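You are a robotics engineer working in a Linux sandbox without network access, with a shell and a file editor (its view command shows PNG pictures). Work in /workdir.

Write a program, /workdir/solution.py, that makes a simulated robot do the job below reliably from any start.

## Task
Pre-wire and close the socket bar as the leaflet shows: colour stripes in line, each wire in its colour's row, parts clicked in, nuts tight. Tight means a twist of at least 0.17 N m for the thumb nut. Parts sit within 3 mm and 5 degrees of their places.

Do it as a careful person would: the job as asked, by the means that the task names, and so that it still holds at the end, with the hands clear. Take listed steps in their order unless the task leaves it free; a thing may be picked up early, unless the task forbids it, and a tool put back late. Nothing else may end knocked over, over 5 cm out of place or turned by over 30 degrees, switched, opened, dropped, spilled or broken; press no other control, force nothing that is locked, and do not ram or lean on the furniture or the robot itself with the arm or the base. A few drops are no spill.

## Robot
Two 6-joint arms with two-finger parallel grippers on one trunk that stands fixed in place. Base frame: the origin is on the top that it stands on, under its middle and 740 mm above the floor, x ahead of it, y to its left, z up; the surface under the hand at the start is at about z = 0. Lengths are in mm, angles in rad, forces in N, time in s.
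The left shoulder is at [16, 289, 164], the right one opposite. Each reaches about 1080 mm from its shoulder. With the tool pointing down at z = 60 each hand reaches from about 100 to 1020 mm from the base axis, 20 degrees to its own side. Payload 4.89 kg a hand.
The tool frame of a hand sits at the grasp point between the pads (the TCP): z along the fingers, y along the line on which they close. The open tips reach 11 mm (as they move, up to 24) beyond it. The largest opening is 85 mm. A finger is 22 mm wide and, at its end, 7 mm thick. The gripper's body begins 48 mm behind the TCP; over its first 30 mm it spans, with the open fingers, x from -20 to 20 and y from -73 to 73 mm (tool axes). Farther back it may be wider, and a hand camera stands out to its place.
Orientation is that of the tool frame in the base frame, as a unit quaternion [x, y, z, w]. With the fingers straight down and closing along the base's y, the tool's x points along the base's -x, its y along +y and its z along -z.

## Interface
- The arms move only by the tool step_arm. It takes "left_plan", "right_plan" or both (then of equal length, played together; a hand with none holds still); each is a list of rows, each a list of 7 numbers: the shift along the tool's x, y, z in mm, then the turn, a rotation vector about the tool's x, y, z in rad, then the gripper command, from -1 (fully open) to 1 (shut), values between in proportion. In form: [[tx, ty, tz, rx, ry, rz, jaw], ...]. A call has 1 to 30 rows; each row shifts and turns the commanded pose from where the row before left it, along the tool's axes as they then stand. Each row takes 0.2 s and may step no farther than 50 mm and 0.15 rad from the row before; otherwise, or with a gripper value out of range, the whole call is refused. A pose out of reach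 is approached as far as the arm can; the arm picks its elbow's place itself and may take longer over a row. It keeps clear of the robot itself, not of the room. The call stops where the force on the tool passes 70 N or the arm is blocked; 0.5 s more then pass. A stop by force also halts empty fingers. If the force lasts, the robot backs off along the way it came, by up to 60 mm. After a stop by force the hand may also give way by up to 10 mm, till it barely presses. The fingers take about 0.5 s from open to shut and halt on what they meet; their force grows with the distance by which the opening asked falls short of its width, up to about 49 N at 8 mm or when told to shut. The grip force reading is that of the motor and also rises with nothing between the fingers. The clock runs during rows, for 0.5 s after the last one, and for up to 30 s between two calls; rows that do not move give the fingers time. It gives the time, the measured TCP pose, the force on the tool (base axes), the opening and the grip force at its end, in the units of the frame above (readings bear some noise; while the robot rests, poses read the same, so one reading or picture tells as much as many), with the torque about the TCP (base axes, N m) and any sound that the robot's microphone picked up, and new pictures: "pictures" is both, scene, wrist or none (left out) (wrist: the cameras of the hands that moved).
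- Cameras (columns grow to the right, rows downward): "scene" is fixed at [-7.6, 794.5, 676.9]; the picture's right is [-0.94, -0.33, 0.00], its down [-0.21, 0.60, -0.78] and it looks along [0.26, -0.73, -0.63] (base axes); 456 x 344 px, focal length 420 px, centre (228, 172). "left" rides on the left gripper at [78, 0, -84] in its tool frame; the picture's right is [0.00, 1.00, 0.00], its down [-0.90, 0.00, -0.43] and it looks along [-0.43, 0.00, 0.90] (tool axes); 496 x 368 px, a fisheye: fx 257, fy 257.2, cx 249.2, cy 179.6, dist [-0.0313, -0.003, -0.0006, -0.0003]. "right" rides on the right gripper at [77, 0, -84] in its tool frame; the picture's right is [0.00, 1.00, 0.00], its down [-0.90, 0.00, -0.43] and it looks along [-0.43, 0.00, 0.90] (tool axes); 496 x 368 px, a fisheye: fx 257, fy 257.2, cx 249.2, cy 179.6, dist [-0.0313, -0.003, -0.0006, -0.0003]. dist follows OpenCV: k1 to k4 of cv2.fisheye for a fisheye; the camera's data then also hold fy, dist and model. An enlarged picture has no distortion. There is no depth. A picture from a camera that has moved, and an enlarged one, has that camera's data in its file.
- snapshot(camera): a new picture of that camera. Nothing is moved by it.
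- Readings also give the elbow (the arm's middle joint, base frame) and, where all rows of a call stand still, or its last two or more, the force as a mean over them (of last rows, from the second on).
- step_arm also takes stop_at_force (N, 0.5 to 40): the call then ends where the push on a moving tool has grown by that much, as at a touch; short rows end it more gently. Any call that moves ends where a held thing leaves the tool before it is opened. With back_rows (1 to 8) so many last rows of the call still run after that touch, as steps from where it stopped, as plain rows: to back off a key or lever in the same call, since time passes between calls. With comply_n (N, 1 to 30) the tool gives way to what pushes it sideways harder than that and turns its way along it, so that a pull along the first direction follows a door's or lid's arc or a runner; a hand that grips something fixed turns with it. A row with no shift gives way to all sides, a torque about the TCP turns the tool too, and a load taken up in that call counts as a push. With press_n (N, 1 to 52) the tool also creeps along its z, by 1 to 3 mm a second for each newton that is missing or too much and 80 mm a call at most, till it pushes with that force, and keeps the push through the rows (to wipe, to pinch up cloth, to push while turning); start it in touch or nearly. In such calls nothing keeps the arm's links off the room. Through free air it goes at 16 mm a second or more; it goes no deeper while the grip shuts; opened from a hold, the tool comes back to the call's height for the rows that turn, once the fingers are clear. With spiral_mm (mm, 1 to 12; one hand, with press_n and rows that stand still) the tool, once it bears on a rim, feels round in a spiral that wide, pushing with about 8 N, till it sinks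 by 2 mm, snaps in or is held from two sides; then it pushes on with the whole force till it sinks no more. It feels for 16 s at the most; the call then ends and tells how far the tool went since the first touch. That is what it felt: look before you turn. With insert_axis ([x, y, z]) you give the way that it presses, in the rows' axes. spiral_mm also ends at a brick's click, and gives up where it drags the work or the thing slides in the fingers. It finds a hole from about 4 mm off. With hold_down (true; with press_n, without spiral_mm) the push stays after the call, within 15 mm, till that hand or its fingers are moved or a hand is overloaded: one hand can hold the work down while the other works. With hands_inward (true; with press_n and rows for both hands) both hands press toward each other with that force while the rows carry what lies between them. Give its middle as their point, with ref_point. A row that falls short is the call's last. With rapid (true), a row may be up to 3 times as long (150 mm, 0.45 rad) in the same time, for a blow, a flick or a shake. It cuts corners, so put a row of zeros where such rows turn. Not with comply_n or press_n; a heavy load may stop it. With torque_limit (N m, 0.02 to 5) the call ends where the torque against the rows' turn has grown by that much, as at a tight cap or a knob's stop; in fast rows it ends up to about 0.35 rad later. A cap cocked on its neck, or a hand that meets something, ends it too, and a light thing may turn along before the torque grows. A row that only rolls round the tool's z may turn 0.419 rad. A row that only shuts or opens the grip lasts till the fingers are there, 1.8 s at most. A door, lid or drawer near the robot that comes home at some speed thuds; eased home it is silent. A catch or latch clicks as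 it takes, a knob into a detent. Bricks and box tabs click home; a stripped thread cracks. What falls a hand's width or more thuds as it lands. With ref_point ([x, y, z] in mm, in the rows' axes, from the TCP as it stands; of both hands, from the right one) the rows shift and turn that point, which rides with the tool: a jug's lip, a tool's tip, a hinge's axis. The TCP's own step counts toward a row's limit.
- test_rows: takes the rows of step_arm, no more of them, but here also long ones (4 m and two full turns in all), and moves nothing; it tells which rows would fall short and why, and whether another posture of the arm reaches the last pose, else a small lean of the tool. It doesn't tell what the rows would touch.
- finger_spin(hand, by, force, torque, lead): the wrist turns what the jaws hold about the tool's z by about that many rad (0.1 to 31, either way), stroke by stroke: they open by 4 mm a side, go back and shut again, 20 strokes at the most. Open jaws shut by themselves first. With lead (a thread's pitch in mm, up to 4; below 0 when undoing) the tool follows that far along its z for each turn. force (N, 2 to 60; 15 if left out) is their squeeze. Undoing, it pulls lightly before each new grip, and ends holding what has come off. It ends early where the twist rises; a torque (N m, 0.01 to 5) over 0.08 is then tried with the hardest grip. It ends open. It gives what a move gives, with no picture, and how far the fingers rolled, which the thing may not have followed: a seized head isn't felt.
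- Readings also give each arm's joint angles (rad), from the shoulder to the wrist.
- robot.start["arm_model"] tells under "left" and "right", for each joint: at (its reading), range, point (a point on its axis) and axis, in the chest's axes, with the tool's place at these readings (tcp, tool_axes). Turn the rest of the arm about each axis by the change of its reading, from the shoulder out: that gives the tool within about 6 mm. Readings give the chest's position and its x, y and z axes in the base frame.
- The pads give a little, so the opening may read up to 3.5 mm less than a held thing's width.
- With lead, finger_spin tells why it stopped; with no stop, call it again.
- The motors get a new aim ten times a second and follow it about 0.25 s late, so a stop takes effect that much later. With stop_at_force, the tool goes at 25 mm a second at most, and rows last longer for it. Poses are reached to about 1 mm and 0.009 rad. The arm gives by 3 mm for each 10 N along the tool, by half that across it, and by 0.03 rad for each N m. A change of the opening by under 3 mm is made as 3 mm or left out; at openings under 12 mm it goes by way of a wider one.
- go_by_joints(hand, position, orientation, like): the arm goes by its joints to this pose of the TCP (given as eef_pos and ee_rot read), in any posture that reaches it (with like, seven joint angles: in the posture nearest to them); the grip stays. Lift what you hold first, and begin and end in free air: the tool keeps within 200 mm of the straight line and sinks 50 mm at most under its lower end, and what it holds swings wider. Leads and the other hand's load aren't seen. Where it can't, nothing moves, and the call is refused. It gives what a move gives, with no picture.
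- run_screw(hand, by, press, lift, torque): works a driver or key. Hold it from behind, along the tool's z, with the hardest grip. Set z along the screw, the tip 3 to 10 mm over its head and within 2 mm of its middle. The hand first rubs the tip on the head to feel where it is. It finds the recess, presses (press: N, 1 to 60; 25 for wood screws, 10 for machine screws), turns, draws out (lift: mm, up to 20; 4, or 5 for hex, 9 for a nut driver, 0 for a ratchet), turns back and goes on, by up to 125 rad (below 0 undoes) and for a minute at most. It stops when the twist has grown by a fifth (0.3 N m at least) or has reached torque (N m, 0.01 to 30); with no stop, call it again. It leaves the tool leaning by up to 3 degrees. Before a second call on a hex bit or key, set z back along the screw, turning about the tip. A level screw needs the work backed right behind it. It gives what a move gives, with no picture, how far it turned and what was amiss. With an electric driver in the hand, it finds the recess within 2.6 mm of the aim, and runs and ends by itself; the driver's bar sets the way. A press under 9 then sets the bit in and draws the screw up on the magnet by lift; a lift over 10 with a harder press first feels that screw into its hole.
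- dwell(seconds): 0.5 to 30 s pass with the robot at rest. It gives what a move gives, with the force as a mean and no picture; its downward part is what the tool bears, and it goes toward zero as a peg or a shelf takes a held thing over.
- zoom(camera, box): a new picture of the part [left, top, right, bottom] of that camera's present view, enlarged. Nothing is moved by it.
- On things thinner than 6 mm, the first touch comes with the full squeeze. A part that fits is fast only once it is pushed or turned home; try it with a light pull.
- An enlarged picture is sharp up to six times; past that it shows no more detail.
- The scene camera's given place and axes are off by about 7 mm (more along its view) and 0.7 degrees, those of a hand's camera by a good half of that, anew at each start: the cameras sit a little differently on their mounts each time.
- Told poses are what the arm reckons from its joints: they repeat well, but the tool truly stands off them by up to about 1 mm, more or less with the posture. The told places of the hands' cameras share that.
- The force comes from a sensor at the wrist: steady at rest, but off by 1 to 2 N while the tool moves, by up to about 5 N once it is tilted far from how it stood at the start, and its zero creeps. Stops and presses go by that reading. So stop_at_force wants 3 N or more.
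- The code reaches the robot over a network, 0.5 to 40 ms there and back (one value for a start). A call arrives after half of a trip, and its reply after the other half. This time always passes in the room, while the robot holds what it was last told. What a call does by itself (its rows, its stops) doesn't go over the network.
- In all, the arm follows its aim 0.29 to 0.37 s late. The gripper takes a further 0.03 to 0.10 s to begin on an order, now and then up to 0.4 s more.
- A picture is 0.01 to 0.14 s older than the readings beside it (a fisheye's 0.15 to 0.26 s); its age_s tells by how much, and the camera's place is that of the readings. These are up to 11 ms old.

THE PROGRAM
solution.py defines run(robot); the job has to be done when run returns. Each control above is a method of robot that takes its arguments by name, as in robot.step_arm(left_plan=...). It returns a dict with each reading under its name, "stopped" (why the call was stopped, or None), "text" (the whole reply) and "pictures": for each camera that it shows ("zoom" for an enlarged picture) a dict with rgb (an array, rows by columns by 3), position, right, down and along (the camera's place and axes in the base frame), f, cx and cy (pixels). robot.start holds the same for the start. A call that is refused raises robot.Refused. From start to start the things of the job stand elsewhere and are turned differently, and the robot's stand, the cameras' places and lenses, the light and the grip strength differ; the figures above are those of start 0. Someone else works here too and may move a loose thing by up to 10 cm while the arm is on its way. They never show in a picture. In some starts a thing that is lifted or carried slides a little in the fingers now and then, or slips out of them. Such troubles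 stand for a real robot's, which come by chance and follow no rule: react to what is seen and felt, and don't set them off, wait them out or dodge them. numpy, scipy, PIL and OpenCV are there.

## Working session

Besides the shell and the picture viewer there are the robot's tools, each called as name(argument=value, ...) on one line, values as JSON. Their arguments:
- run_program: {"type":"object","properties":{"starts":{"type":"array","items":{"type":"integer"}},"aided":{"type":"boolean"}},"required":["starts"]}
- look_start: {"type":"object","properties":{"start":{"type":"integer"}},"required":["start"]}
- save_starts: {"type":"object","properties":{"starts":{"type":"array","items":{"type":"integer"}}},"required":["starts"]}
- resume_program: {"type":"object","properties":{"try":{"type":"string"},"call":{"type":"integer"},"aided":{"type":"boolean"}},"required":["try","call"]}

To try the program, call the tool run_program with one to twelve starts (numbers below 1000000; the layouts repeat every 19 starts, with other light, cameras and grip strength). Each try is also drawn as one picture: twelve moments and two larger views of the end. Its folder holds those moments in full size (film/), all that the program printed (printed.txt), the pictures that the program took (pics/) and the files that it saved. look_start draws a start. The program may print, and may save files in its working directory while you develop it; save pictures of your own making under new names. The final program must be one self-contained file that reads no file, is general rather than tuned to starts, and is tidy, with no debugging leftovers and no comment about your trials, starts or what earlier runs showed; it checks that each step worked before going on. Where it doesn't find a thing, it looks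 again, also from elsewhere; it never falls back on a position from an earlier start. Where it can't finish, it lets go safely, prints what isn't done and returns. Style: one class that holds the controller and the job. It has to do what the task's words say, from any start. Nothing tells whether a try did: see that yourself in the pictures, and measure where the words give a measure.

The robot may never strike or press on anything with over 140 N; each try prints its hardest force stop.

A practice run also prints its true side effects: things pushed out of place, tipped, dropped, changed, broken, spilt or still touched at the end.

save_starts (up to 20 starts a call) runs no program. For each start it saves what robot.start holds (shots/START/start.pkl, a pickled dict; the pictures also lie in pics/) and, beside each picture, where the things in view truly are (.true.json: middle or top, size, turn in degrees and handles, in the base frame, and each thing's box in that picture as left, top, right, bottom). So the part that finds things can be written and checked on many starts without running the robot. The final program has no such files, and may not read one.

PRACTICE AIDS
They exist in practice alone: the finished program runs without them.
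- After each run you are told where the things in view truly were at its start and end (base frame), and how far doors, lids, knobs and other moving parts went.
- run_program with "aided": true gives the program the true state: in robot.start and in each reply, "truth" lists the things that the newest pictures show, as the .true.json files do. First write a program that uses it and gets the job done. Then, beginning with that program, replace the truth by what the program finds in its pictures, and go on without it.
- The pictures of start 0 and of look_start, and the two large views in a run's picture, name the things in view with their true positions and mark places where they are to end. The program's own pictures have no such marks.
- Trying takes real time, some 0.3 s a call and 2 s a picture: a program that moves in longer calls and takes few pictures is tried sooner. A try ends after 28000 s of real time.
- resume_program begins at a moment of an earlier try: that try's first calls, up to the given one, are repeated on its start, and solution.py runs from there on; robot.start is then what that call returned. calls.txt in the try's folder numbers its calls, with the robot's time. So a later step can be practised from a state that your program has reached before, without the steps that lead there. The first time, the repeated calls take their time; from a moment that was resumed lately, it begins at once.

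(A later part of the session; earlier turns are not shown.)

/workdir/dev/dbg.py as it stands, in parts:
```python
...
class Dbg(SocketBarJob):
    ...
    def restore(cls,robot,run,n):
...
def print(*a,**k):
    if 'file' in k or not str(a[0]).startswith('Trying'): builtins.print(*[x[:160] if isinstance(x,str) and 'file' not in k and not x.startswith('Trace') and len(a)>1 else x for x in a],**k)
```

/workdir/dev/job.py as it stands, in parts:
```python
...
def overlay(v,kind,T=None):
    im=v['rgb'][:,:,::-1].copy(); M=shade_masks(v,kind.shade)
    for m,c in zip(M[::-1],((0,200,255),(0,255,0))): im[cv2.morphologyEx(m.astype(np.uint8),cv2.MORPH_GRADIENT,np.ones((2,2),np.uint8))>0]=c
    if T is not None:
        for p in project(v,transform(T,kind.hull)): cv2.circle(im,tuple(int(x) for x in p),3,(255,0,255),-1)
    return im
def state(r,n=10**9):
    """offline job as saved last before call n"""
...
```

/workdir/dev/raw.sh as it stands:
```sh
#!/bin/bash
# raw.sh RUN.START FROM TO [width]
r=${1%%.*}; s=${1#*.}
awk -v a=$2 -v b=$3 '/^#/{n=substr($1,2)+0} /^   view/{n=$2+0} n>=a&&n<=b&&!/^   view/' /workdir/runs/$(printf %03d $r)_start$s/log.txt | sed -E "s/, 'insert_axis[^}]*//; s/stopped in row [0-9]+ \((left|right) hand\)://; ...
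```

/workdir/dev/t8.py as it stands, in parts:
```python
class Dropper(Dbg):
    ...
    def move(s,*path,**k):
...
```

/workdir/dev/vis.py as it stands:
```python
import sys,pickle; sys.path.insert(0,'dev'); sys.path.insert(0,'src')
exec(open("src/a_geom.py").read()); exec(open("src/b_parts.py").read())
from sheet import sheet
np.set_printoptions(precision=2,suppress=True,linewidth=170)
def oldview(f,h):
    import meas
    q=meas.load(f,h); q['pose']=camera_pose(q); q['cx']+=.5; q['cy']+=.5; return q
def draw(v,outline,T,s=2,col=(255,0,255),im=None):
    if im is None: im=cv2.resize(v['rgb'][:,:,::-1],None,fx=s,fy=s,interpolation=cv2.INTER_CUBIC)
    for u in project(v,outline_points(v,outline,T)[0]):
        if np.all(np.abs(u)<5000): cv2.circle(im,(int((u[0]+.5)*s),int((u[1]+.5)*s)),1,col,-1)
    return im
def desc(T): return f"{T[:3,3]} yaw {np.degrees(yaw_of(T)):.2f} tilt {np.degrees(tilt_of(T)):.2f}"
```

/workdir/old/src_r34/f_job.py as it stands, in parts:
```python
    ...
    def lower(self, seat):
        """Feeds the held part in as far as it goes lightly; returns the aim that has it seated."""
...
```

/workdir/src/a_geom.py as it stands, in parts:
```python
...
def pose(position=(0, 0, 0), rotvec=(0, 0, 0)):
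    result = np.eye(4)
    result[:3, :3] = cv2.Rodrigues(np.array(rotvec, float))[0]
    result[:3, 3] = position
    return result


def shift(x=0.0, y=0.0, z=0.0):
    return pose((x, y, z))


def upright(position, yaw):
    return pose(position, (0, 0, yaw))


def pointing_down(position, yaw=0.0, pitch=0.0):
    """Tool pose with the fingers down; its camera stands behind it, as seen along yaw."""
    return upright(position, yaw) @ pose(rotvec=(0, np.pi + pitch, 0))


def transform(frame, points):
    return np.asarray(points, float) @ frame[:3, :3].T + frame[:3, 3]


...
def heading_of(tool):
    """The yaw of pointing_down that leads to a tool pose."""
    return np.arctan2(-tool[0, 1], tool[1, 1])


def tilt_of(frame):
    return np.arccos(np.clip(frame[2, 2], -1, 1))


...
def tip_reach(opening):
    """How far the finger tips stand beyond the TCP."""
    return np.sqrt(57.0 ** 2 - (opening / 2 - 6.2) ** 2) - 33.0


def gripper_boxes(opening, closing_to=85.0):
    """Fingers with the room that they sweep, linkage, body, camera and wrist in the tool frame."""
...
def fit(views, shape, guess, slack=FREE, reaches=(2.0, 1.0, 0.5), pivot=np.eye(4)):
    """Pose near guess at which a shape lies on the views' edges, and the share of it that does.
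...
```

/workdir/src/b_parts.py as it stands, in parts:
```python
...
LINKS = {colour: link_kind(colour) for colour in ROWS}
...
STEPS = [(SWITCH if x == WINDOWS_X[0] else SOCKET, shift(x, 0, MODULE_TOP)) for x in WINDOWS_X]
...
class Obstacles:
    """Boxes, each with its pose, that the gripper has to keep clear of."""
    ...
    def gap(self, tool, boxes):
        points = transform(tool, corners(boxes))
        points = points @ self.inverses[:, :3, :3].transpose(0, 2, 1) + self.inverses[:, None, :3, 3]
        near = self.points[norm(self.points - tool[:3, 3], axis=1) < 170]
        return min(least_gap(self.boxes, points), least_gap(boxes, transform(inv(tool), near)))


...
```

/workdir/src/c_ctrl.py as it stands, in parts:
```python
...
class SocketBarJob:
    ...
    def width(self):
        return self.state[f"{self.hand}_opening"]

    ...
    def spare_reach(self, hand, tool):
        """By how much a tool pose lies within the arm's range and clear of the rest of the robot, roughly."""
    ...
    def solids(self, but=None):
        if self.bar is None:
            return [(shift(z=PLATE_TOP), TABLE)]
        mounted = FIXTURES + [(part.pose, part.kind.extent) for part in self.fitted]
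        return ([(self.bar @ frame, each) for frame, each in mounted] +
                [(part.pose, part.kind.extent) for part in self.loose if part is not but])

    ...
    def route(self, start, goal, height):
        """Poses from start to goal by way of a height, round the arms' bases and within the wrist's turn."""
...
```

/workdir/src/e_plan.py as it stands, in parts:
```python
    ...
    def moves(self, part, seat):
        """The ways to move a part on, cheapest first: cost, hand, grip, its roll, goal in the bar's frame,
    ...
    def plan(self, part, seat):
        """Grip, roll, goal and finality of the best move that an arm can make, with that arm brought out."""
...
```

View /workdir/dev/a.png

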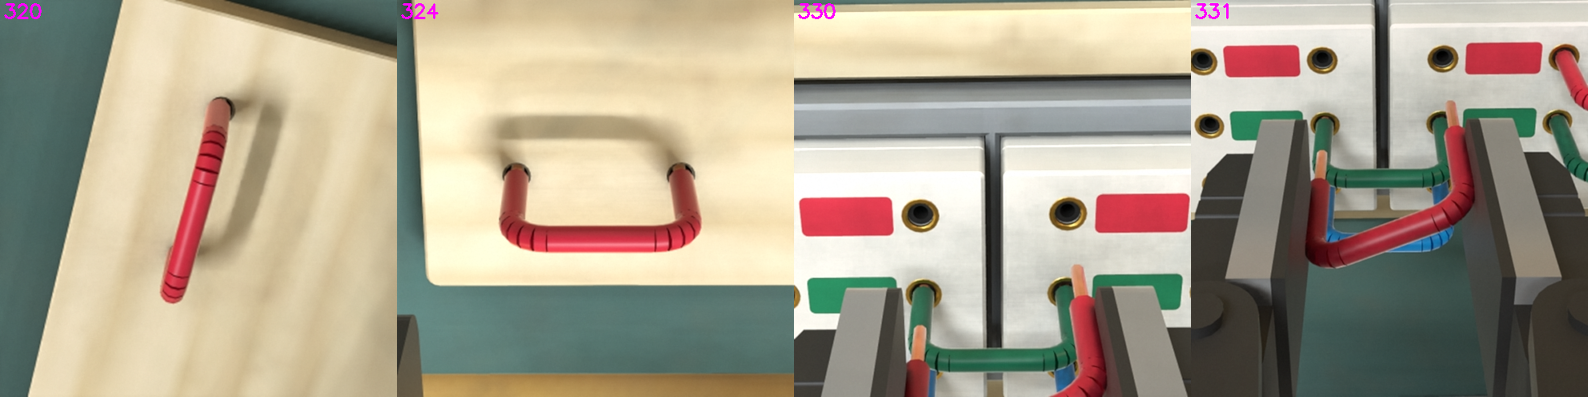

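```bash
cd /workdir && cat > dev/y.py <<'EOP'
import glob,re
for f in sorted(glob.glob('runs/0[34]*/log.txt')):
    L=open(f).read().split('\n'); last=None; plan=None
    for i,l in enumerate(L):
        if l.startswith('   plan'): plan=l
        if l.startswith('#') and ' o' in l and ' test' not in l: last=l
        if l.startswith('   held') and plan and 'link' in plan and 'w 27.3' in plan:
            o=float(re.search(r' o([\d.]+)',last).group(1))
            if o<27.25: print(f[5:-8],last.split()[0],o,l[:70])
        if l.startswith('   floor'):
            o=float(re.search(r' o([\d.]+)',L[i+2]).group(1))
            print('      PICK',f[5:-8],L[i+2].split()[0],' '.join(plan.split()[1:4]),re.search(r'lean (\S+ \S+)',plan).group(1),'last' if 'last True' in plan else 'stage',l.strip(),re.search(r'F\[[^]]*\]',L[i+2]).group(0),'o',o, next((x.strip()[:50] for x in L[i:] if 'RETRY' in x or 'released' in x or 'plan' in x),''))
EOP
python3 dev/y.py
```

```text
      PICK 043_start11 #414 green link right 1.04 0.52 last floor [ 0.7  -0.34 -2.39] F[-1.8, -1.9, 7.7] o 0.0 RETRY the green link is not between the fingers
      PICK 043_start11 #438 green link right 0.91 0.66 last floor [ 1.25 -0.36 -1.7 ] F[-0.2, -0.9, 5.7] o 0.0 RETRY the green link is not between the fingers
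      PICK 043_start11 #481 green link left 1.04 0.52 last floor [-0.1  -0.25 -1.87] F[3.6, -0.3, 1.0] o 27.6 released -0.71 clicked True
      PICK 043_start13 #263 green link right 1.05 0.52 last floor [ 0.16  3.16 22.05] F[0.9, -3.3, 1.9] o 0.0 RETRY the green link is not between the fingers
      PICK 043_start13 #286 green link right 0.93 0.66 last floor [ 0.14 -0.32 -2.11] F[0.6, -2.5, 2.4] o 0.0 RETRY the green link is not between the fingers
      PICK 043_start13 #308 green link right 1.04 0.52 last floor [-0.44  2.46 22.53] F[0.9, -3.4, 2.2] o 0.0 RETRY the green link is not between the fingers
      PICK 043_start13 #330 green link right 0.93 0.66 last floor [ 0.16 -0.77 -2.23] F[0.5, -3.1, 1.8] o 0.0 RETRY the green link is not between the fingers
      PICK 043_start13 #487 green link right 0.92 0.66 last floor [-0.32 -0.19 -2.25] F[0.6, -14.5, 8.9] o 8.9 RETRY the green link is not between the fingers
      PICK 043_start13 #521 green link right 0.91 0.66 last floor [-0.22  0.53 -2.18] F[5.0, -8.2, 5.6] o 12.9 RETRY the green link is not between the fingers
      PICK 043_start13 #572 green link left 0.9 0.66 last floor [ 0.09 -0.39 -2.39] F[1.5, -0.9, 1.1] o 27.7 RETRY the green link does not go in
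      PICK 043_start13 #652 green link left 1.06 0.52 last floor [ 0.19  0.09 -1.26] F[-1.8, -0.6, -1.5] o 27.7 released 0.27 clicked True
044_start1 #329 25.5    held [ 0.08 -0.42  0.89] r[-0.02 -0.02] yaw 0.07 0.73
      PICK 044_start1 #360 red link left 0.01 0.0 stage floor [ 0.46 -0.16 -2.59] F[-0.4, 0.0, 0.6] o 27.6 plan red link left last True cost 17.61 w 27.3 lea
      PICK 044_start1 #388 red link left 1.04 0.52 last floor [ 0.04 -0.2  -2.3 ] F[0.4, -3.6, 7.5] o 0.0 RETRY the red link is not between the fingers
      PICK 044_start1 #410 red link left 1.05 0.52 last floor [-0.3  -0.31 -1.95] F[-1.0, -3.2, 0.8] o 27.6 RETRY the red link slipped out of the fingers
044_start10 #327 26.8    held [-0.15 -0.12 10.09] r[0.01 0.  ] yaw 0.07 0.83
      PICK 044_start10 #363 red link left 0.79 0.79 last floor [-0.12  0.35 -1.72] F[0.3, 0.5, -0.1] o 27.6 RETRY the arm was stopped on its way
      PICK 044_start10 #397 red link left 0.91 0.66 last floor [ 0.92  0.25 -1.84] F[0.8, 0.9, 0.0] o 27.6 released -0.25 clicked True
```

```bash
cd /workdir; grep -n "=====\|plan \|SAVED\|inspect\|examine\|noted" runs/044_start7/log.txt | head -44 | cut -c1-200; grep " test " runs/044_start7/log.txt | sed -E 's/^#[0-9]+ //; s/[0-9.]+/N/g' | cut -c1-150 | sort | uniq -c | sort -rn | head -8
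```

```text
65:   noted back cover [439.35 -10.72  49.43] r[0. 0.] yaw 91.06
66:   noted switch module [230.34 237.29  32.49] r[0. 0.] yaw 59.10
67:   noted socket module [333.86 302.63  32.49] r[0. 0.] yaw -39.15
68:   noted socket module [166.36 371.59  24.49] r[0. 0.] yaw 12.74
69:   noted socket module [233.35 161.98  32.49] r[0. 0.] yaw -141.13
70:   noted cable bush [373.12 117.86  21.49] r[0. 0.] yaw -146.34
71:   noted thumb nut [ 452.22 -213.7    23.49] r[0. 0.] yaw -99.44
72:   noted thumb nut [ 438.29 -356.5    23.49] r[0. 0.] yaw -79.57
73:   SAVED at call 72
74:   ===== 0 switch module
75:   plan switch module right last True cost 1.14 w 45 lean 0.0 0.0 roll 0 [-0.    0.   10.12] [72.   0.  14.4] r[0. 0.] yaw 0.00
79:   inspect switch module [231.1  237.56  34.87] r[0. 0.] yaw 59.25 1.0 d 2.5
80:   plan switch module right last True cost 1.14 w 45 lean 0.0 0.0 roll 0 [-0.    0.   10.12] [72.   0.  14.4] r[0. 0.] yaw 0.00
106:   SAVED at call 99
107:   ===== 1 socket module
213:   inspect socket module [167.62 371.46  26.18] r[0. 0.] yaw 12.82 1.0 d 2.11
312:   plan socket module right last False cost 13.37 w 45 lean 0.79 0.79 roll 0.12 [15.29 -0.    6.29] [ 260.  -120.    13.5] r[0. 0.] yaw 90.00
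426:   inspect socket module [167.65 371.55  26.42] r[0. 0.] yaw 12.84 1.0 d 0.45
533:   plan socket module right last True cost 1.31 w 45 lean 0.0 0.0 roll 0 [-0.    0.   10.12] [24.   0.  14.4] r[0. 0.] yaw 0.00
536:   inspect socket module [334.2  302.92  34.66] r[0. 0.] yaw -39.19 1.0 d 2.21
537:   plan socket module right last True cost 1.31 w 45 lean 0.0 0.0 roll 0 [-0.    0.   10.12] [24.   0.  14.4] r[0. 0.] yaw 0.00
563:   SAVED at call 548
564:   ===== 2 socket module
565:   plan socket module right last True cost 1.32 w 45 lean 0.0 0.0 roll 0 [ 0.   -0.   10.12] [-24.    0.   14.4] r[0. 0.] yaw 0.00
568:   inspect socket module [234.02 162.68  34.41] r[0. 0.] yaw -141.43 1.0 d 2.15
569:   plan socket module right last True cost 1.32 w 45 lean 0.0 0.0 roll 0 [ 0.   -0.   10.12] [-24.    0.   14.4] r[0. 0.] yaw 0.00
595:   SAVED at call 574
596:   ===== 3 socket module
701:   inspect socket module [167.56 371.26  26.2 ] r[0. 0.] yaw 12.82 1.0 d 0.38
913:   inspect socket module [167.49 371.19  26.34] r[0. 0.] yaw 12.83 1.0 d 0.17
1125:   inspect socket module [167.38 371.6   26.37] r[0. 0.] yaw 12.83 1.0 d 0.42
1335:   inspect socket module [167.58 371.45  26.13] r[0. 0.] yaw 12.84 1.0 d 0.34
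1545:   inspect socket module [167.77 371.76  25.92] r[0. 0.] yaw 12.82 1.0 d 0.41
1753:   inspect socket module [167.53 371.48  26.25] r[0. 0.] yaw 12.83 1.0 d 0.49
1963:   inspect socket module [167.33 371.3   26.43] r[0. 0.] yaw 12.85 1.0 d 0.32
2175:   inspect socket module [167.21 371.4   26.25] r[0. 0.] yaw 12.84 1.0 d 0.24
2387:   inspect socket module [167.27 371.4   26.29] r[0. 0.] yaw 12.85 1.0 d 0.07
2597:   inspect socket module [167.3  371.47  26.04] r[0. 0.] yaw 12.84 1.0 d 0.26
2807:   inspect socket module [167.63 371.65  26.1 ] r[0. 0.] yaw 12.85 1.0 d 0.38
3017:   inspect socket module [167.33 371.26  25.96] r[0. 0.] yaw 12.84 1.0 d 0.5
3227:   inspect socket module [167.55 371.51  26.14] r[0. 0.] yaw 12.83 1.0 d 0.38
3437:   inspect socket module [167.46 371.42  25.39] r[0. 0.] yaw 12.82 1.0 d 0.76
   2101 test right hand would fall short: row N (row N: the arm would meet the robot's body; short by N mm and N rad; no clear posture reaches the last pose f
    527 test right hand would fall short: row N, N (row N: the arm would meet the robot's body; short by N mm and N rad; no clear posture reaches the last pos
    439 test right hand would fall short: row N, N (row N: the arm would meet the other arm; short by N mm and N rad; no clear posture reaches the last pose f
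    137 test right hand would fall short: row N (row N: the arm would meet the other arm; short by N mm and N rad; no clear posture reaches the last pose from
     36 test right hand would fall short: row N (row N: the arm would meet the robot's body; short by N mm and N rad; another posture of the arm reaches the l
     25 test right hand would fall short: row N, N, N (row N: joint N at its end (N is at the shoulder); short by N mm and N rad; no clear posture reaches the
      2 test right hand would fall short: row N, N, N (row N: joint N at its end (N is at the shoulder); short by N mm and N rad; another posture of the arm r
      2 test right hand would fall short: row N, N (row N: joint N at its end (N is at the shoulder); short by N mm and N rad; no clear posture reaches the la
```

```bash
cd /workdir && ls dev/t*.py; cat dev/t7.py | head -60; cat dev/t8.py
```

```text
dev/t1.py
dev/t2.py
dev/t3.py
dev/t4.py
dev/t5.py
dev/t6.py
dev/t7.py
dev/t8.py
dev/t9.py
dev/truth.py
def run(robot):
    j=Dbg(Spy(robot)); j.hand='left'; j.swing(.1); j.hand=None; j.take_over('left'); j.take_over('right')
    out=open('out.txt','w')
    def test(T):
        h=j.hand; path=j.route(j.aim[h],shift(z=55)@T,140)[::3]+[shift(z=55)@T,T]
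        rows=j.rows(path,400,1.5)[:30]
        t=robot.test_rows(**{h+'_plan':rows})['text']
        if 'fall short' not in t: return '.'
        c='B' if "robot's body" in t else 'O' if 'other arm' in t else 'S' if 'stretched' in t else 'J' if 'joint' in t else '?'
        import re
        first=int(re.findall(r'row (\d+)',t)[0])
        return c if first>=len(rows)-1 else c.lower()
    for tuck in (-1.5,-2.2):
        j.hand='left'; j.swing(tuck); j.hand='right'
        for opening in (56,0):
            j.move(opening=opening,rest=3)
            for yaw in np.radians([13,193]):
                print(tuck,opening,round(np.degrees(yaw)),*[''.join(test(shift(*(off*np.array([.974,.225,0])))@pointing_down((167,372,17),yaw,p)@shift(z=-19)) for p in np.arange(-4,5)*.2) for off in (0,14,22)],file=out)
    robot.snapshot(camera='scene')

class Dropper(Dbg):
    DROP=(4,7,8,11,13,14,15)
    dropped=-1
    def move(s,*path,**k):
        n=len(s.fitted)
        if s.held and k.get('step')==30 and n in s.DROP and s.dropped<n:
            s.dropped=n
            rng=np.random.default_rng(int(abs(s.bar[0,3])*1000)+n)
            P=interpolate(s.aim[s.hand],path,30,.14); P=P[1:2+int(rng.random()*(len(P)-3))]
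            super().move(*P,step=31,turn=.15)
            s.lost=transform(s.tool(),s.held.middle); s.held=None
            super().move(opening=min(85,s.width()+12)); s.say('NOTE dropped at',s.lost)
            raise Retry('dropped on purpose')
        return super().move(*path,**k)
def run(robot):
    j=Dropper(Spy(robot))
    try: j.run()
    except Exception: j.say(traceback.format_exc()); print(traceback.format_exc()[-600:])
```

```bash
cd /workdir && cat runs/038*/out.txt; sed -n 108,120p runs/044_start7/log.txt | cut -c1-220; sed -n 306,322p runs/044_start7/log.txt | cut -c1-330; ls runs/044_start7/ | grep -v "^v" ; ls runs/044_start7/film | head -20
```

```text
-1.5 56 13 OOOOOOBBB OOOOOO..j OOOOOO..j
-1.5 56 193 BBBBOOOOO j...OOOOO j...BOOOO
-1.5 0 13 OOOOOOO.. OOOOOO..j OOOOOO..j
-1.5 0 193 ...BOOOOO j...OOOOO j....OOOO
-2.2 56 13 OOOOOOBBB OOOOOO..j OOOOOO..j
-2.2 56 193 BBBBOOOOO j...OOOOO j...BOOOO
-2.2 0 13 OOOOOO... OOOOOO..j OOOOOO..j
-2.2 0 193 ...BOOOOO j...OOOOO j....OOOO
#100 test right hand would fall short: row 5, 6 (row 5: the arm would meet the robot's body; short by 3.0 mm and 0.0 rad; no clear posture reaches the last pose from here)
#101 test right hand would fall short: row 6 (row 6: the arm would meet the other arm; short by 54.0 mm and 0.0 rad; no clear posture reaches the last pose from here)
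#102 test right hand would fall short: row 6 (row 6: the arm would meet the robot's body; short by 56.0 mm and 0.0 rad; no clear posture reaches the last pose from here)
#103 test right hand would fall short: row 5, 6 (row 5: the arm would meet the robot's body; short by 6.0 mm and 0.0 rad; no clear posture reaches the last pose from here)
#104 test right hand would fall short: row 6 (row 6: the arm would meet the robot's body; short by 53.0 mm and 0.0 rad; no clear posture reaches the last pose from here)
#105 test right hand would fall short: row 6 (row 6: the arm would meet the robot's body; short by 50.0 mm and 0.0 rad; no clear posture reaches the last pose from here)
#106 test right hand would fall short: row 6 (row 6: the arm would meet the robot's body; short by 53.0 mm and 0.0 rad; no clear posture reaches the last pose from here)
#107 test right hand would fall short: row 6 (row 6: the arm would meet the robot's body; short by 50.0 mm and 0.0 rad; no clear posture reaches the last pose from here)
#108 test right hand would fall short: row 6 (row 6: the arm would meet the robot's body; short by 53.0 mm and 0.0 rad; no clear posture reaches the last pose from here)
#109 test right hand would fall short: row 6 (row 6: the arm would meet the robot's body; short by 55.0 mm and 0.0 rad; no clear posture reaches the last pose from here)
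#110 test right hand would fall short: row 6 (row 6: the arm would meet the other arm; short by 53.0 mm and 0.0 rad; no clear posture reaches the last pose from here)
#111 test right hand would fall short: row 6 (row 6: the arm would meet the robot's body; short by 55.0 mm and 0.0 rad; no clear posture reaches the last pose from here)
#112 test right hand would fall short: row 5, 6 (row 5: the arm would meet the robot's body; short by 4.0 mm and 0.0 rad; no clear posture reaches the last pose from here)
#298 test right hand would fall short: row 5, 6 (row 5: the arm would meet the robot's body; short by 6.0 mm and 0.0 rad; no clear posture reaches the last pose from here)
#299 test right hand would fall short: row 6 (row 6: the arm would meet the robot's body; short by 45.0 mm and 0.0 rad; another posture of the arm reaches the last pose)
#300 test right hand would fall short: row 6 (row 6: the arm would meet the robot's body; short by 56.0 mm and 0.0 rad; no clear posture reaches the last pose from here)
#301 test right hand would fall short: row 6 (row 6: the arm would meet the robot's body; short by 56.0 mm and 0.0 rad; no clear posture reaches the last pose from here)
#302 test right hand would fall short: row 5, 6 (row 5: the arm would meet the robot's body; short by 6.0 mm and 0.0 rad; no clear posture reaches the last pose from here)
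#303 test right hand would fall short: row 5, 6 (row 5: the arm would meet the robot's body; short by 7.0 mm and 0.0 rad; no clear posture reaches the last pose from here)
   plan socket module right last False cost 13.37 w 45 lean 0.79 0.79 roll 0.12 [15.29 -0.    6.29] [ 260.  -120.    13.5] r[0. 0.] yaw 90.00
#306 177s step r [182.9, 372.3, 87.8] y-172.2 t45.6 F[0.0, 2.4, 0.9] o56.8 g0.2  
   view 307
   locate socket module [167.65 371.18  26.67] r[0. 0.] yaw 12.85 1.0 d 0.56 misfit 1.01
#308 178s step r [182.2, 373.0, 75.6] y-172.2 t45.6 F[0.3, 1.7, 0.8] o56.8 g0.1   right hand out of reach, approached as far as the arm can: row 1 (row 1: the arm would meet the robot's body; short by 12.0 mm and 0.0 rad)
#309 179s step r [182.3, 372.9, 75.8] y-172.2 t45.6 F[0.2, 1.5, 0.8] o56.8 g0.0 {'stop_at_force': 10}  right hand out of reach, approached as far as the arm can: row 1 (row 1: the arm would meet the robot's body; short by 5.0 mm and 0.0 rad)
   RETRY a finger met something beside the socket module
#310 180s step r [182.3, 372.9, 75.8] y-172.2 t45.6 F[0.1, 1.6, 1.0] o67.5 g0.0  
#311 181s step r [182.4, 372.8, 129.1] y-172.2 t45.5 F[0.1, 2.2, 0.6] o67.5 g0.0  
#312 test right hand would fall short: row 6 (row 6: the arm would meet the robot's body; short by 52.0 mm and 0.0 rad; no clear posture reaches the last pose from here)
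#313 test right hand would fall short: row 6 (row 6: the arm would meet the robot's body; short by 49.0 mm and 0.0 rad; no clear posture reaches the last pose from here)
calls.txt
film
film.png
log.txt
pics
printed.txt
solution.py
states.pkl
00_0s.png
01_33s.png
02_55s.png
03_85s.png
04_112s.png
05_135s.png
06_177s.png
07_213s.png
08_268s.png
09_334s.png
10_393s.png
11_476s.png
```

```bash
cd /workdir && cat > dev/t9.py <<'EOP'

def run(robot):
    j=Dbg.restore(robot,'44.7',574); out=open('out.txt','w',buffering=1)
    part=[p for p in j.loose if p.kind is SOCKET][0]
    print(desc(part.pose),j.hand,j.opening,file=out)
    import re
    def test(T):
        h=j.hand; above=shift(z=55)@T; path=j.route(j.aim[h],above,140)[::2]+[above,shift(z=35)@T,shift(z=18)@T,T]
        rows=j.rows(path,400,1.5)[:30]
        t=robot.test_rows(**{h+'_plan':rows})['text']
        if 'fall short' not in t: return '.'
        c='B' if "robot's body" in t else 'O' if 'other arm' in t else 'S' if 'stretched' in t else 'J' if 'joint' in t else '?'
        first=int(re.findall(r'row (\d+)',t)[0])
        return c if first>=len(rows)-3 else c.lower()
    for opening,real in ((56,False),(56,True),(50,True)):
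        j.opening[j.hand]=opening
        if real: j.move(rest=3)
        for yaw,sg in ((0,-1),(np.pi,1)):
            print(opening,real,j.width(),round(yaw),*[''.join(test(part.pose@pointing_down((0,0,-9),yaw,-sg*p)@shift(sg*off,0,2.5-tip_reach(45))) for p in np.arange(0,8)*.13) for off in (0,7,14,18,22)],file=out)
EOP
./mk t9
```

```text
(no output)
```

resume_program(try="044_start7", call=574)

```text
start 7: the program ran to its end; ended at 275 s after 242 calls; force stops 0; side effects: none; picture: runs/045_start7/film.png
truly, at the start (base frame, mm): back cover middle [440.0, -10.0, 28.0], turned -89.0 degrees; switch module middle [231.0, 238.0, 21.0], turned -121.0 degrees; socket module middle [234.0, 163.0, 21.0], turned 39.0 degrees; socket module middle [167.0, 372.0, 13.0], turned -167.0 degrees; socket module middle [334.0, 303.0, 21.0], turned 141.0 degrees; green link wire middle [280.0, -232.0, 24.0], turned -90.0 degrees; green link wire middle [280.0, -286.0, 24.0], turned -90.0 degrees; green link wire middle [280.0, -340.0, 24.0], turned -90.0 degrees; blue link wire middle [325.0, -232.0, 24.0], turned -90.0 degrees; blue link wire middle [325.0, -286.0, 24.0], turned -90.0 degrees; blue link wire middle [325.0, -340.0, 24.0], turned -90.0 degrees; red link wire middle [235.0, -232.0, 24.0], turned -90.0 degrees; red link wire middle [235.0, -286.0, 24.0], turned -90.0 degrees; red link wire middle [235.0, -340.0, 24.0], turned -90.0 degrees; red tail wire middle [233.0, -380.0, 45.0], turned -90.0 degrees; green tail wire middle [278.0, -380.0, 45.0], turned -90.0 degrees
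truly, at the end (base frame, mm): back cover middle [440.0, -10.0, 28.0], turned -89.0 degrees; switch module middle [300.0, 42.0, 22.0], turned -90.0 degrees; socket module middle [300.0, -54.0, 22.0], turned -90.0 degrees; socket module middle [167.0, 372.0, 13.0], turned -167.0 degrees; socket module middle [300.0, -6.0, 22.0], turned -90.0 degrees; green link wire middle [279.0, -232.0, 24.0], turned -90.0 degrees; green link wire middle [279.0, -286.0, 24.0], turned -90.0 degrees; green link wire middle [279.0, -340.0, 24.0], turned -90.0 degrees; blue link wire middle [324.0, -232.0, 24.0], turned -90.0 degrees; blue link wire middle [324.0, -286.0, 24.0], turned -90.0 degrees; blue link wire middle [324.0, -340.0, 24.0], turned -90.0 degrees; red link wire middle [234.0, -232.0, 24.0], turned -90.0 degrees; red link wire middle [234.0, -286.0, 24.0], turned -90.0 degrees; red link wire middle [234.0, -340.0, 24.0], turned -90.0 degrees; blue tail wire middle [323.0, -380.0, 45.0], turned -90.0 degrees; cable bush middle [373.0, 119.0, 15.0], turned -147.0 degrees
```

```bash
cd /workdir && cat runs/045*/out.txt; ls runs/044_start7/v0[23]*; python3 dev/sv.py 44.7 3 1 190-310
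```

```text
[167.65 371.55  26.42] r[0. 0.] yaw 12.84 right {'left': 85, 'right': 53}
56 False 53.6 0 OOOBBBBj OOOBBBBs OOO...jj OOO...js OOO...js
56 False 53.6 3 OBBBBBBj OBBBBBBj OB....jj OB....jj B.....jj
56 True 56.8 0 OOOBBBBj OOOBBBBs OOO...js OOO...js OOO...js
56 True 56.8 3 OBBBBBBj OBBBBBBj OB....jj OB....jj B.....jj
50 True 49.6 0 OOOBBBBj OOOBBB.s OOO...js OOO...js OOO...js
50 True 49.6 3 OBBBBBBj OBBBBBBj OB....jj O.....jj B.....jj
runs/044_start7/v0205.pkl
runs/044_start7/v0307.pkl
```

View /workdir/runs/044_start7/film/06_177s.png

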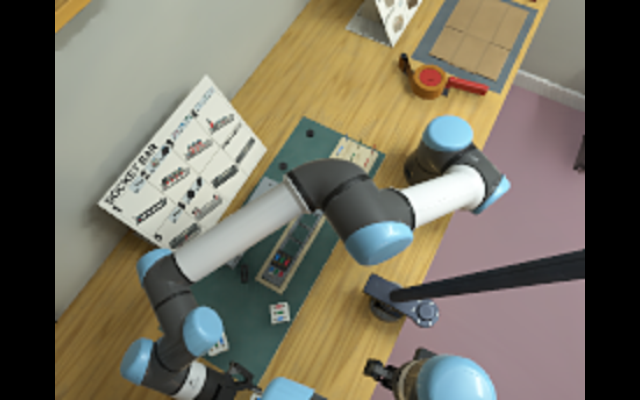

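```bash
cd /workdir && cat dev/job.py | head -70; cat > dev/y.py <<'EOP'
from job import *
j=state('44.7',574)
part=[p for p in j.loose if p.kind is SOCKET][0]
ob=Obstacles(j.solids(part))
for g in SOCKET.grips:
    T=part.pose@g.tool; lean=np.pi-tilt_of(T)
    if not g.firm and lean<.8 and T[0,2]<-.2 and T[0,3]>175:
        print(round(lean,2),T[:3,3],round(heading_of(T),2),round(ob.gap(T,gripper_boxes(56,45)),1),[round(j.spare_reach('right',shift(z=z)@T)) for z in (0,55)])
for m in list(j.moves(part,STEPS[3][1]))[:200]:
    if not m[2].firm: print(round(m[0],1),m[1],(part.pose@m[2].tool)[:3,3],round(np.pi-tilt_of(m[2].tool),2),m[3])
EOP
PYTHONPATH=dev python3 dev/y.py | head -50
```

```text
"""offline access to the job class"""
import sys,glob; sys.path.insert(0,'dev')
from sv import *
exec(''.join(open(f).read() for f in sorted(glob.glob('src/[c-y]_*.py'))))
class Off(SocketBarJob):
    def __init__(s,bar,quiet=True):
        s.bar=bar; s.loose=[]; s.fitted=[]; s.held=None; s.hand='right'; s.quiet=quiet
        s.base={'left':np.array([60.,420]),'right':np.array([60.,-420])}
    def say(s,*a):
        if not s.quiet: print(*[desc(x) if isinstance(x,np.ndarray) and x.shape==(4,4) else x for x in a])
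    def save(s): pass
def survey_views(r):
    """(wide views, rack views) of the first survey"""
    ns=nums(r); V=[L(r,n) for n in ns[15:24]]
    V=[v for v in V if v['hand']=='right']; out=[];rack=[]
    for v in V:
        p=transform(inv(v['bar']),v['point'])
        if abs(p[2]-15)<.5 and len(rack)<2: rack.append(v)
        elif abs(p[2])<.5 and abs(p[1])>5 and not rack: out.append(v)
    return out,rack
import re
KIND={k.name:k for k,_ in STEPS}
def exams(r):
    """(kind, views' numbers, point, step) of each examine in a run"""
    out=[];ns=[];step=0
    for l in open(rd(r)+'/log.txt'):
        m=re.match(r'\s+view (\d+)',l)
        if m: ns.append(int(m[1]))
        if '=====' in l: step=int(l.split()[1])
        m=re.match(r'\s+examine (\w+ \w+) .*from \[(.*)\]',l)
        if m: out.append((KIND[m[1]],ns[-3:],np.array(m[2].split(),float),step))
    return out
def overlay(v,kind,T=None):
    im=v['rgb'][:,:,::-1].copy(); M=shade_masks(v,kind.shade)
    for m,c in zip(M[::-1],((0,200,255),(0,255,0))): im[cv2.morphologyEx(m.astype(np.uint8),cv2.MORPH_GRADIENT,np.ones((2,2),np.uint8))>0]=c
    if T is not None:
        for p in project(v,transform(T,kind.hull)): cv2.circle(im,tuple(int(x) for x in p),3,(255,0,255),-1)
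    return im
def state(r,n=10**9):
    """offline job as saved last before call n"""
    f=open(rd(r)+'/states.pkl','rb'); j=Off(None)
    while True:
        try: m,d=pickle.load(f)
        except EOFError: break
        if m>n: break
        j.__dict__.update(d)
    j.loose=[Part(KIND[k],T) for k,T in j.loose]; j.fitted=[Part(KIND[k],T) for k,T in j.fitted]; return j
COL=[(0,170,0),(0,0,255),(255,0,0),(0,160,255),(200,0,200),(120,120,120),(0,0,0),(200,200,0)]
def scatter(x,y,c,title,S=430):
    im=np.full((S,S,3),255,np.uint8); x=np.array(x,float); y=np.array(y,float)
    f=lambda a,v:30+(S-40)*(v-a.min())/np.ptp(a)
    for v in np.arange(-1000,1000,50):
        if x.min()<v<x.max(): cv2.line(im,(int(f(x,v)),0),(int(f(x,v)),S),(230,230,230)); cv2.putText(im,str(v),(int(f(x,v))-10,S-4),0,.35,(0,0,0))
        if y.min()<v<y.max(): cv2.line(im,(0,S-int(f(y,v))),(S,S-int(f(y,v))),(230,230,230)); cv2.putText(im,str(v),(0,S-int(f(y,v))),0,.35,(0,0,0))
    for a,b,k in zip(x,y,c): cv2.circle(im,(int(f(x,a)),S-int(f(y,b))),2,COL[k],-1)
    cv2.putText(im,title,(35,14),0,.5,(0,0,0)); return im
def parse(l):
    m=re.search(r'\[([^\]]*?)\] r\[(.*?)\] yaw (\S+)',l)
    return upright(np.array(m[1].split(),float),np.radians(float(m[3])))@pose(rotvec=(*np.radians(np.array(m[2].split(),float)),0))
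def events(r,*words):
    """(step, last view, word, line)"""
    n=step=0
    for l in open(rd(r)+'/log.txt'):
        m=re.match(r'\s+view (\d+)',l)
        if m: n=int(m[1])
        if '=====' in l: step=int(l.split()[1])
        w=l.split()[0] if l.strip() else ''
        if w in words: yield step,n,w,l
def runs_of(*ns): return [f'{n}.{s}' for n in ns for s in sorted(int(f.split('start')[1]) for f in glob.glob(f'runs/{n:03d}_*'))]Traceback (most recent call last):
  File "/workdir/dev/y.py", line 1, in <module>
    from job import *
  File "/workdir/dev/job.py", line 3, in <module>
    from sv import *
  File "/workdir/dev/sv.py", line 2, in <module>
    from vis import *
  File "/workdir/dev/vis.py", line 2, in <module>
    exec(open("src/a_geom.py").read()); exec(open("src/b_parts.py").read())
    ~~~~^^^^^^^^^^^^^^^^^^^^^^^^^^^^^^
  File "<string>", line 10, in <module>
ModuleNotFoundError: No module named 'cv2'
```

```bash
cd /workdir && python3 dev/y.py | head -50
```

```text
0.26 [185.66 375.66  32.26] 0.22 0.0 [-17, -17]
0.52 [188.79 376.37  26.98] 0.22 -2.5 [7, 7]
0.79 [190.48 376.76  21.04] 0.22 -3.7 [19, 19]
0.79 [190.48 376.76  21.04] -2.92 -3.7 [19, 19]
0.52 [188.79 376.37  26.98] -2.92 -2.5 [18, 18]
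0.26 [185.66 375.66  32.26] -2.92 0.0 [15, 15]
11.5 right [181.3  374.66  36.54] 0.0 0
11.6 right [181.3  374.66  36.54] 0.0 0
11.6 right [170.76 357.9   36.54] 0.0 0
11.7 right [170.76 357.9   36.54] 0.0 0
11.8 right [170.76 357.9   36.54] 0.0 0
11.9 right [171.28 355.6   34.56] 0.13 0
11.9 right [170.76 357.9   36.54] 0.0 0
12.0 right [171.28 355.6   34.56] 0.13 0
12.1 right [183.6  375.19  34.56] 0.13 0
12.2 right [183.6  375.19  34.56] 0.13 0
12.4 right [171.28 355.6   34.56] 0.13 0
12.5 right [171.28 355.6   34.56] 0.13 0
12.7 right [171.75 353.54  32.26] 0.26 0
12.8 right [171.75 353.54  32.26] 0.26 0
```

```bash
cd /workdir && cat dev/helds.py; cat > dev/y.py <<'EOP'
from job import *
ims=[]
for r,n,w,z in (('44.1',331,25.5,36.51),('44.10',329,26.8,39.8)):
    v=L(r,n); kind=LINKS['red']
    guess=v['tool']@inv(pointing_down((0,0,z),np.pi/2))
    pads=pointing_down(transform(v['tool'],(0,0,18)),heading_of(v['tool']))
    skew=np.arccos(1-(27.6-w)/24); res=[]
    for s in (1,-1):
        for o in (-1,0,1):
            for slide in (0,3,6,9):
                g=shift(z=-slide)@guess@shift(12*o)@upright((0,0,0),s*skew)@shift(-12*o)
                T,sh=fit([v],kind.shape,g,(2,.5,2.5,.005,.01,.03),(1.8,1.,.6),inv(g)@pads)
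                res.append((sh,s,o,slide,T))
    res.sort(key=lambda a:-a[0])
    print(r,np.degrees(skew))
    for a in res[:6]: print('  ',round(a[0],2),a[1:4],desc(inv(guess)@a[4]))
    ims.append(draw(v,kind.shape.outline,res[0][4]) if 0 else overlay(v,kind,res[0][4]))
cv2.imwrite('dev/a.png',np.hstack([cv2.resize(i,(560,560)) for i in ims]))
EOP
python3 dev/y.py; grep -B8 "^#324" runs/044_start10/log.txt | grep plan
```

```text
import sys; sys.path.insert(0,'dev')
from job import *
def helds(r):
    out=[];n=0;step=0
    for l in open(rd(r)+'/log.txt'):
        m=re.match(r'\s+view (\d+)',l)
        if m: n=int(m[1])
        if '=====' in l: step=int(l.split()[1])
        if l.startswith('   held'): out.append((step,n))
    return out
if __name__=='__main__':
  for r in ('35.8','35.12','35.14','35.10','35.16','33.1','39.8'):
    for step,n in helds(r):
        if step>3: continue
        v=L(r,n); k=STEPS[step][0]; best=(None,0)
        for z in (0,6,12,18):
            pl=upright(transform(v['tool'],(0,0,z+6)),0)
            for g in find_stripes(v,pl,30,.4):
                f=fit([v],k.shape,g,(5,5,5,.1,.1,.1),(2,1,.6))
                if f[1]>best[1]: best=f
        if best[0] is not None:
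            T=inv(v['tool']@pose(rotvec=(0,np.pi,0)))@best[0]; print(r,step,n,desc(T),round(best[1],2))
44.1 24.146847996502387
   1.0 (1, -1, 3) [ 0.18  1.67 -1.03] yaw 23.58 tilt 0.05
   1.0 (1, 0, 0) [0.24 0.73 0.16] yaw 24.10 tilt 0.02
   0.99 (1, -1, 6) [ 0.14  2.22 -1.73] yaw 23.29 tilt 0.08
   0.79 (1, 0, 3) [ 0.25  0.6  -2.96] yaw 24.34 tilt 0.04
   0.77 (1, 0, 6) [ 0.2   0.66 -6.66] yaw 23.75 tilt 0.04
   0.74 (-1, 0, 6) [-0.71 -0.75 -4.51] yaw -22.97 tilt 0.06
44.10 14.835111581975733
   0.99 (-1, 0, 0) [ 0.08 -0.34 -0.4 ] yaw -14.95 tilt 0.11
   0.99 (-1, 0, 3) [ 0.08  0.09 -0.95] yaw -14.72 tilt 0.11
   0.96 (-1, 1, 3) [ 0.08  0.74 -1.72] yaw -14.26 tilt 0.06
   0.93 (-1, 1, 6) [ 0.06  1.14 -2.21] yaw -14.10 tilt 0.07
   0.76 (-1, 1, 9) [ 0.13  1.39 -7.07] yaw -13.77 tilt 0.03
   0.74 (-1, 1, 0) [0.11 1.39 1.02] yaw -13.64 tilt 0.04
   plan red link left last True cost 3.48 w 27.3 lean 0.06 0.0 roll 0 [-0.    0.   39.81] [48.  15.   4.9] r[0. 0.] yaw 0.00
```

View /workdir/dev/a.png

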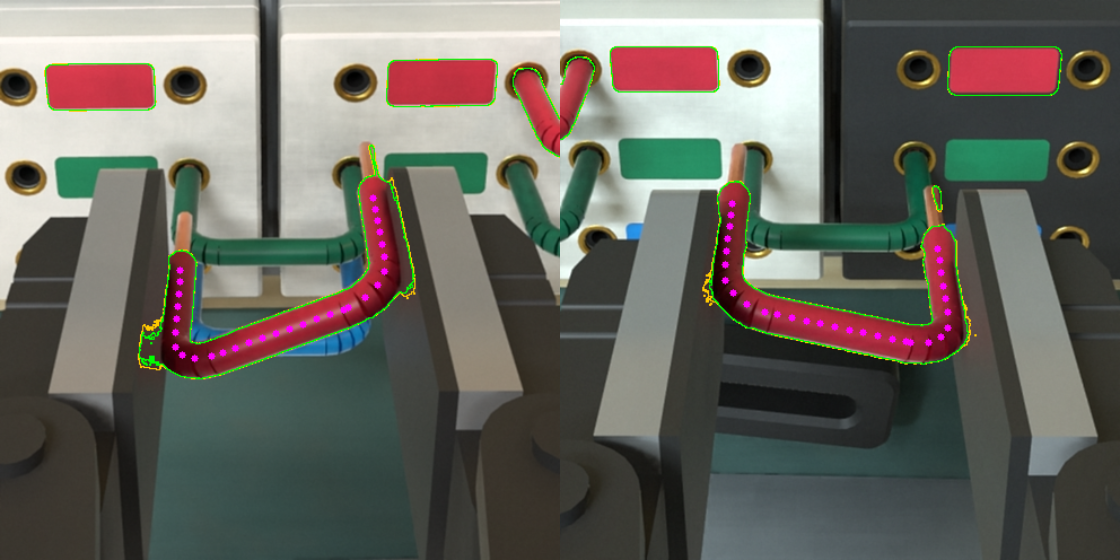

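```bash
cd /workdir && a=$(grep -A1 "===== 16" runs/044_start18/log.txt >/dev/null; grep -B1 "===== 16" runs/044_start18/log.txt | head -1 | awk '{print $4}'); dev/raw.sh 44.18 $a $((a+28)) 150; for f in runs/04[24]*/log.txt; do awk '/===== 16/,/===== 17/' $f | grep "held\|  bar\|lowered\|check" | tr -s ' ' | tr '\n' ' ' | sed 's/r\[0. 0.\] //g; s/r\[[^]]*\] //g' | cut -c1-200; echo; done
```

```text
#477 l [319.9, 53.6, 149.3] y-0.0 t0.3 F[-0.7, 0.5, 0.2] o12.8 g0.0 
 released -0.35 clicked True
 SAVED at call 477
 ===== 16 back cover
 plan back cover left last True cost 0.34 w 58 lean 0.0 0.0 roll 0 [22. -0. -4.76] [ 0. 0. 41.] r[0. 0.] yaw 0.00
#481 l [373.1, 57.7, 175.5] y-14.9 t0.2 F[-1.4, 0.2, -0.3] o12.8 g0.0 
 inspect back cover [374.76 -19.04 48.61] r[0. 0.] yaw 90.40 0.92 d 2.68
 plan back cover left last True cost 0.44 w 58 lean 0.0 0.0 roll 0 [22. -0. -4.76] [ 0. 0. 41.] r[0. 0.] yaw 0.00
#485 l [374.6, 3.0, 98.7] y-89.5 t0.4 F[-1.0, 0.2, 1.0] o69.3 g0.1 
 locate back cover [375.19 -19.1 47.73] r[0. 0.] yaw 90.37 0.92 d 0.98 misfit -0.0
#487 l [374.6, 2.6, 73.4] y-89.5 t0.4 F[-1.1, 0.2, 0.1] o69.3 g0.1 
#488 l [375.0, 2.3, 42.8] y-89.5 t0.4 F[-0.8, 0.6, 0.1] o69.3 g0.0 sf10 
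#489 l [374.9, 2.3, 43.1] y-89.5 t0.4 F[-1.5, 0.8, -0.3] o58.0 g42.5 
#490 l [374.5, 2.6, 97.9] y-89.5 t0.2 F[-0.1, 0.5, -1.1] o58.0 g42.2 
#491 l [377.2, -9.6, 152.7] y-90.0 t0.3 F[-0.2, 0.3, -1.5] o58.0 g42.5 
#493 l [217.6, -9.3, 152.3] y-90.0 t0.5 F[-0.3, 0.4, -0.8] o58.0 g42.2 
 bar [-0.38 -0.62 -0.8 ] r[0. 0.] yaw -0.01 0.72
#495 l [298.2, -10.7, 151.8] y-90.0 t0.5 F[-0.6, 0.6, -0.6] o58.0 g42.5 
 held [ 0.55 -0.05 -0.13] r[-0.01 -0.26] yaw 0.07 0.91
#497 l [298.0, -10.3, 146.8] y-90.0 t0.5 F[-1.5, 0.3, -0.9] o58.0 g42.4 
 entry [-0.58 0.51]
#498 l [298.7, -10.3, 68.6] y-90.0 t0.5 F[-0.9, 0.8, -0.9] o58.0 g43.1 sf11 FSTOP
 lowered 12.04 off [0.12 0.51]
 held [-0.09 0.15 -0.32] r[ 0. -0.14] yaw -0.04 0.95
#500 l [297.7, -6.5, 55.8] y-89.8 t0.6 F[-1.0, 0.1, 2.5] o58.0 g41.8 SPIRAL SANK went [-1.4, 3.9, -0.2]
 spiral [-0.94 4.3 -0.82] False
#501 l [297.5, -6.5, 55.8] y-89.9 t0.6 F[-1.5, 0.2, 4.6] o58.0 g42.5 
#502 l [297.4, -6.5, 55.8] y-89.9 t0.6 F[-1.0, 0.3, 0.5] o66.1 g0.1 
#503 l [297.4, -6.5, 111.0] y-89.9 t0.6 F[0.3, 0.0, -0.3] o66.1 g0.1 
 released -0.65 clicked False
 check [0.52 0.75 3.02] r[0. 0.] yaw -0.16 0.57
 SAVED at call 504
 ===== 17 cable bush
 plan cable bush left last True cost 1.38 w 19 lean 0.0 0.0 roll 0 [-0. -0. 18.9] [84. 0. 51.6] r[0. 0.] yaw 180.00
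 bar [ 0.03 -0.72 -0.41] yaw 0.09 0.86  held [-0.1 -0.02 0.28] yaw -0.09 0.95  lowered 0.18 off [-0.08 -0.11]  check [-0.42 0.51 -0.03] yaw 0.07 0.97 

 bar [ 0.33 -0.58 -1.2 ] yaw 0.00 0.91  held [-0.25 0.21 0.57] yaw -0.10 0.97  lowered 0.72 off [0.18 1.11]  check [ 1.46 -0.38 -0.23] yaw 0.05 0.95 


 bar [ 0.11 -0.72 0.1 ] yaw 0.01 0.88  held [-1.04 -0.05 0.29] yaw -0.03 0.84  lowered 11.34 off [ 0.01 -1.02]  held [0. 0.07 0.39] yaw 0.02 0.79 #466 736s step l [250.6, 42.5, 61.4] y-90.1 t3.2 F[-0.


 bar [ 0.23 0.35 -0.58] yaw -0.10 0.9  held [-0.13 0.06 0.49] yaw 0.01 0.94  lowered 12.18 off [-0.1 0.62]  held [ 0.22 0.33 -0.6 ] yaw 0.01 0.91  check [-1.65 0.08 1.14] yaw -0.47 0.87 

 bar [-0.51 -0.65 -0.15] yaw 0.06 0.9  held [-0.12 0.22 -0.11] yaw -0.09 0.91  lowered 0.32 off [-0.39 -0.3 ]  check [-0.53 1.71 2.52] yaw 0.07 0.81 

 bar [-0.42 0.11 -0.11] yaw -0.00 0.8  held [-0.08 -0.06 1.32] yaw -0.27 0.88  lowered 0.31 off [-0.21 0.34]  check [0.51 0.14 1.21] yaw -0.07 0.72 

 bar [-0.33 -0.15 -0.19] yaw 0.00 0.87  held [-0.9 -0.1 -1.19] yaw -0.19 0.81  lowered 13.08 off [-0.35 -0.72]  held [ 0.54 -0.04 0.26] yaw -0.18 0.85 #500 809s step l [300.0, -8.6, 61.0] y-90.0 t2.6 

 bar [ 0.12 -0.43 0.57] yaw -0.10 0.9  held [ 0.36 0.22 -0.62] yaw 0.07 0.99  lowered 0.07 off [0.91 0.06]  check [-0.22 -1.29 -0.01] yaw -0.14 0.9 

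 bar [-0.38 -0.62 -0.8 ] yaw -0.01 0.72  held [ 0.55 -0.05 -0.13] yaw 0.07 0.91  lowered 12.04 off [0.12 0.51]  held [-0.09 0.15 -0.32] yaw -0.04 0.95 #500 759s step l [297.7, -6.5, 55.8] y-89.8 t0.6 

 bar [ 0.01 -0.57 -0.42] yaw -0.02 0.9  held [ 0.34 0.25 -0.24] yaw -0.00 0.95  lowered 0.21 off [-0.01 -0.4 ]  check [-0.48 0.17 0.56] yaw 0.26 0.9 

 bar [ 0.16 -0.97 0.04] yaw 0.00 0.88  held [-0.4 -0.02 0.57] yaw -0.20 0.9  lowered -0.08 off [-0.2 -0.16]  check [-0.06 0.17 -0.27] yaw -0.48 0.92 



 bar [-0.11 -0.95 0.02] yaw -0.07 0.88  held [-0.44 0.19 -0.23] yaw 0.10 0.94  lowered 0.12 off [ 0.23 -0.36]  check [-1.02 -0.76 0.14] yaw -0.19 0.9 
```

```bash
cd /workdir && for f in runs/04[24]*/log.txt; do awk '/===== 16/,/===== 17/' $f > /tmp/c.txt; if grep -q spiral /tmp/c.txt; then echo $f; grep -A1 "lowered\|spiral \|released" /tmp/c.txt | sed -E "s/, 'insert_axis[^}]*//; s/the (left|right) tool went since the first touch:/went/; s/  +/ /g" | grep -v "^--" | cut -c1-250; fi; done
```

```text
runs/042_start8/log.txt
 lowered 11.34 off [ 0.01 -1.02]
 view 465
 spiral [ 0.26 -1.5 3.54]
#467 738s step l [250.7, 44.1, 153.0] y-90.2 t0.6 F[0.1, -0.6, -0.5] o58.0 g50.0 
 lowered 2.98 off [-0.01 0.07]
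 view 476
 released 2.45 clicked False
 view 480
runs/044_start10/log.txt
 lowered 12.18 off [-0.1 0.62]
 view 611
 spiral [-0.07 -1.43 0.1 ] False
#613 977s step r [301.4, 91.0, 57.5] y-91.4 t0.4 F[-2.8, -1.0, -1.0] o58.0 g45.8 
 released 0.2 clicked False
 view 616
runs/044_start16/log.txt
 lowered 13.08 off [-0.35 -0.72]
 view 499
 spiral [ 0.51 -0.36 5.4 ] False
#501 811s step l [299.9, -7.1, 150.3] y-90.5 t1.1 F[0.4, -0.3, -1.4] o58.0 g49.6 
 lowered 14.62 off [-0. -0.81]
 view 510
 spiral [1.01 0.7 1.87] False
#512 844s step l [299.9, -7.9, 60.5] y-91.8 t1.5 F[-1.7, -2.8, -2.0] o58.3 g50.0 
 released 2.31 clicked False
 view 515
runs/044_start18/log.txt
 lowered 12.04 off [0.12 0.51]
 view 499
 spiral [-0.94 4.3 -0.82] False
#501 760s step l [297.5, -6.5, 55.8] y-89.9 t0.6 F[-1.5, 0.2, 4.6] o58.0 g42.5 
 released -0.65 clicked False
 view 504
```

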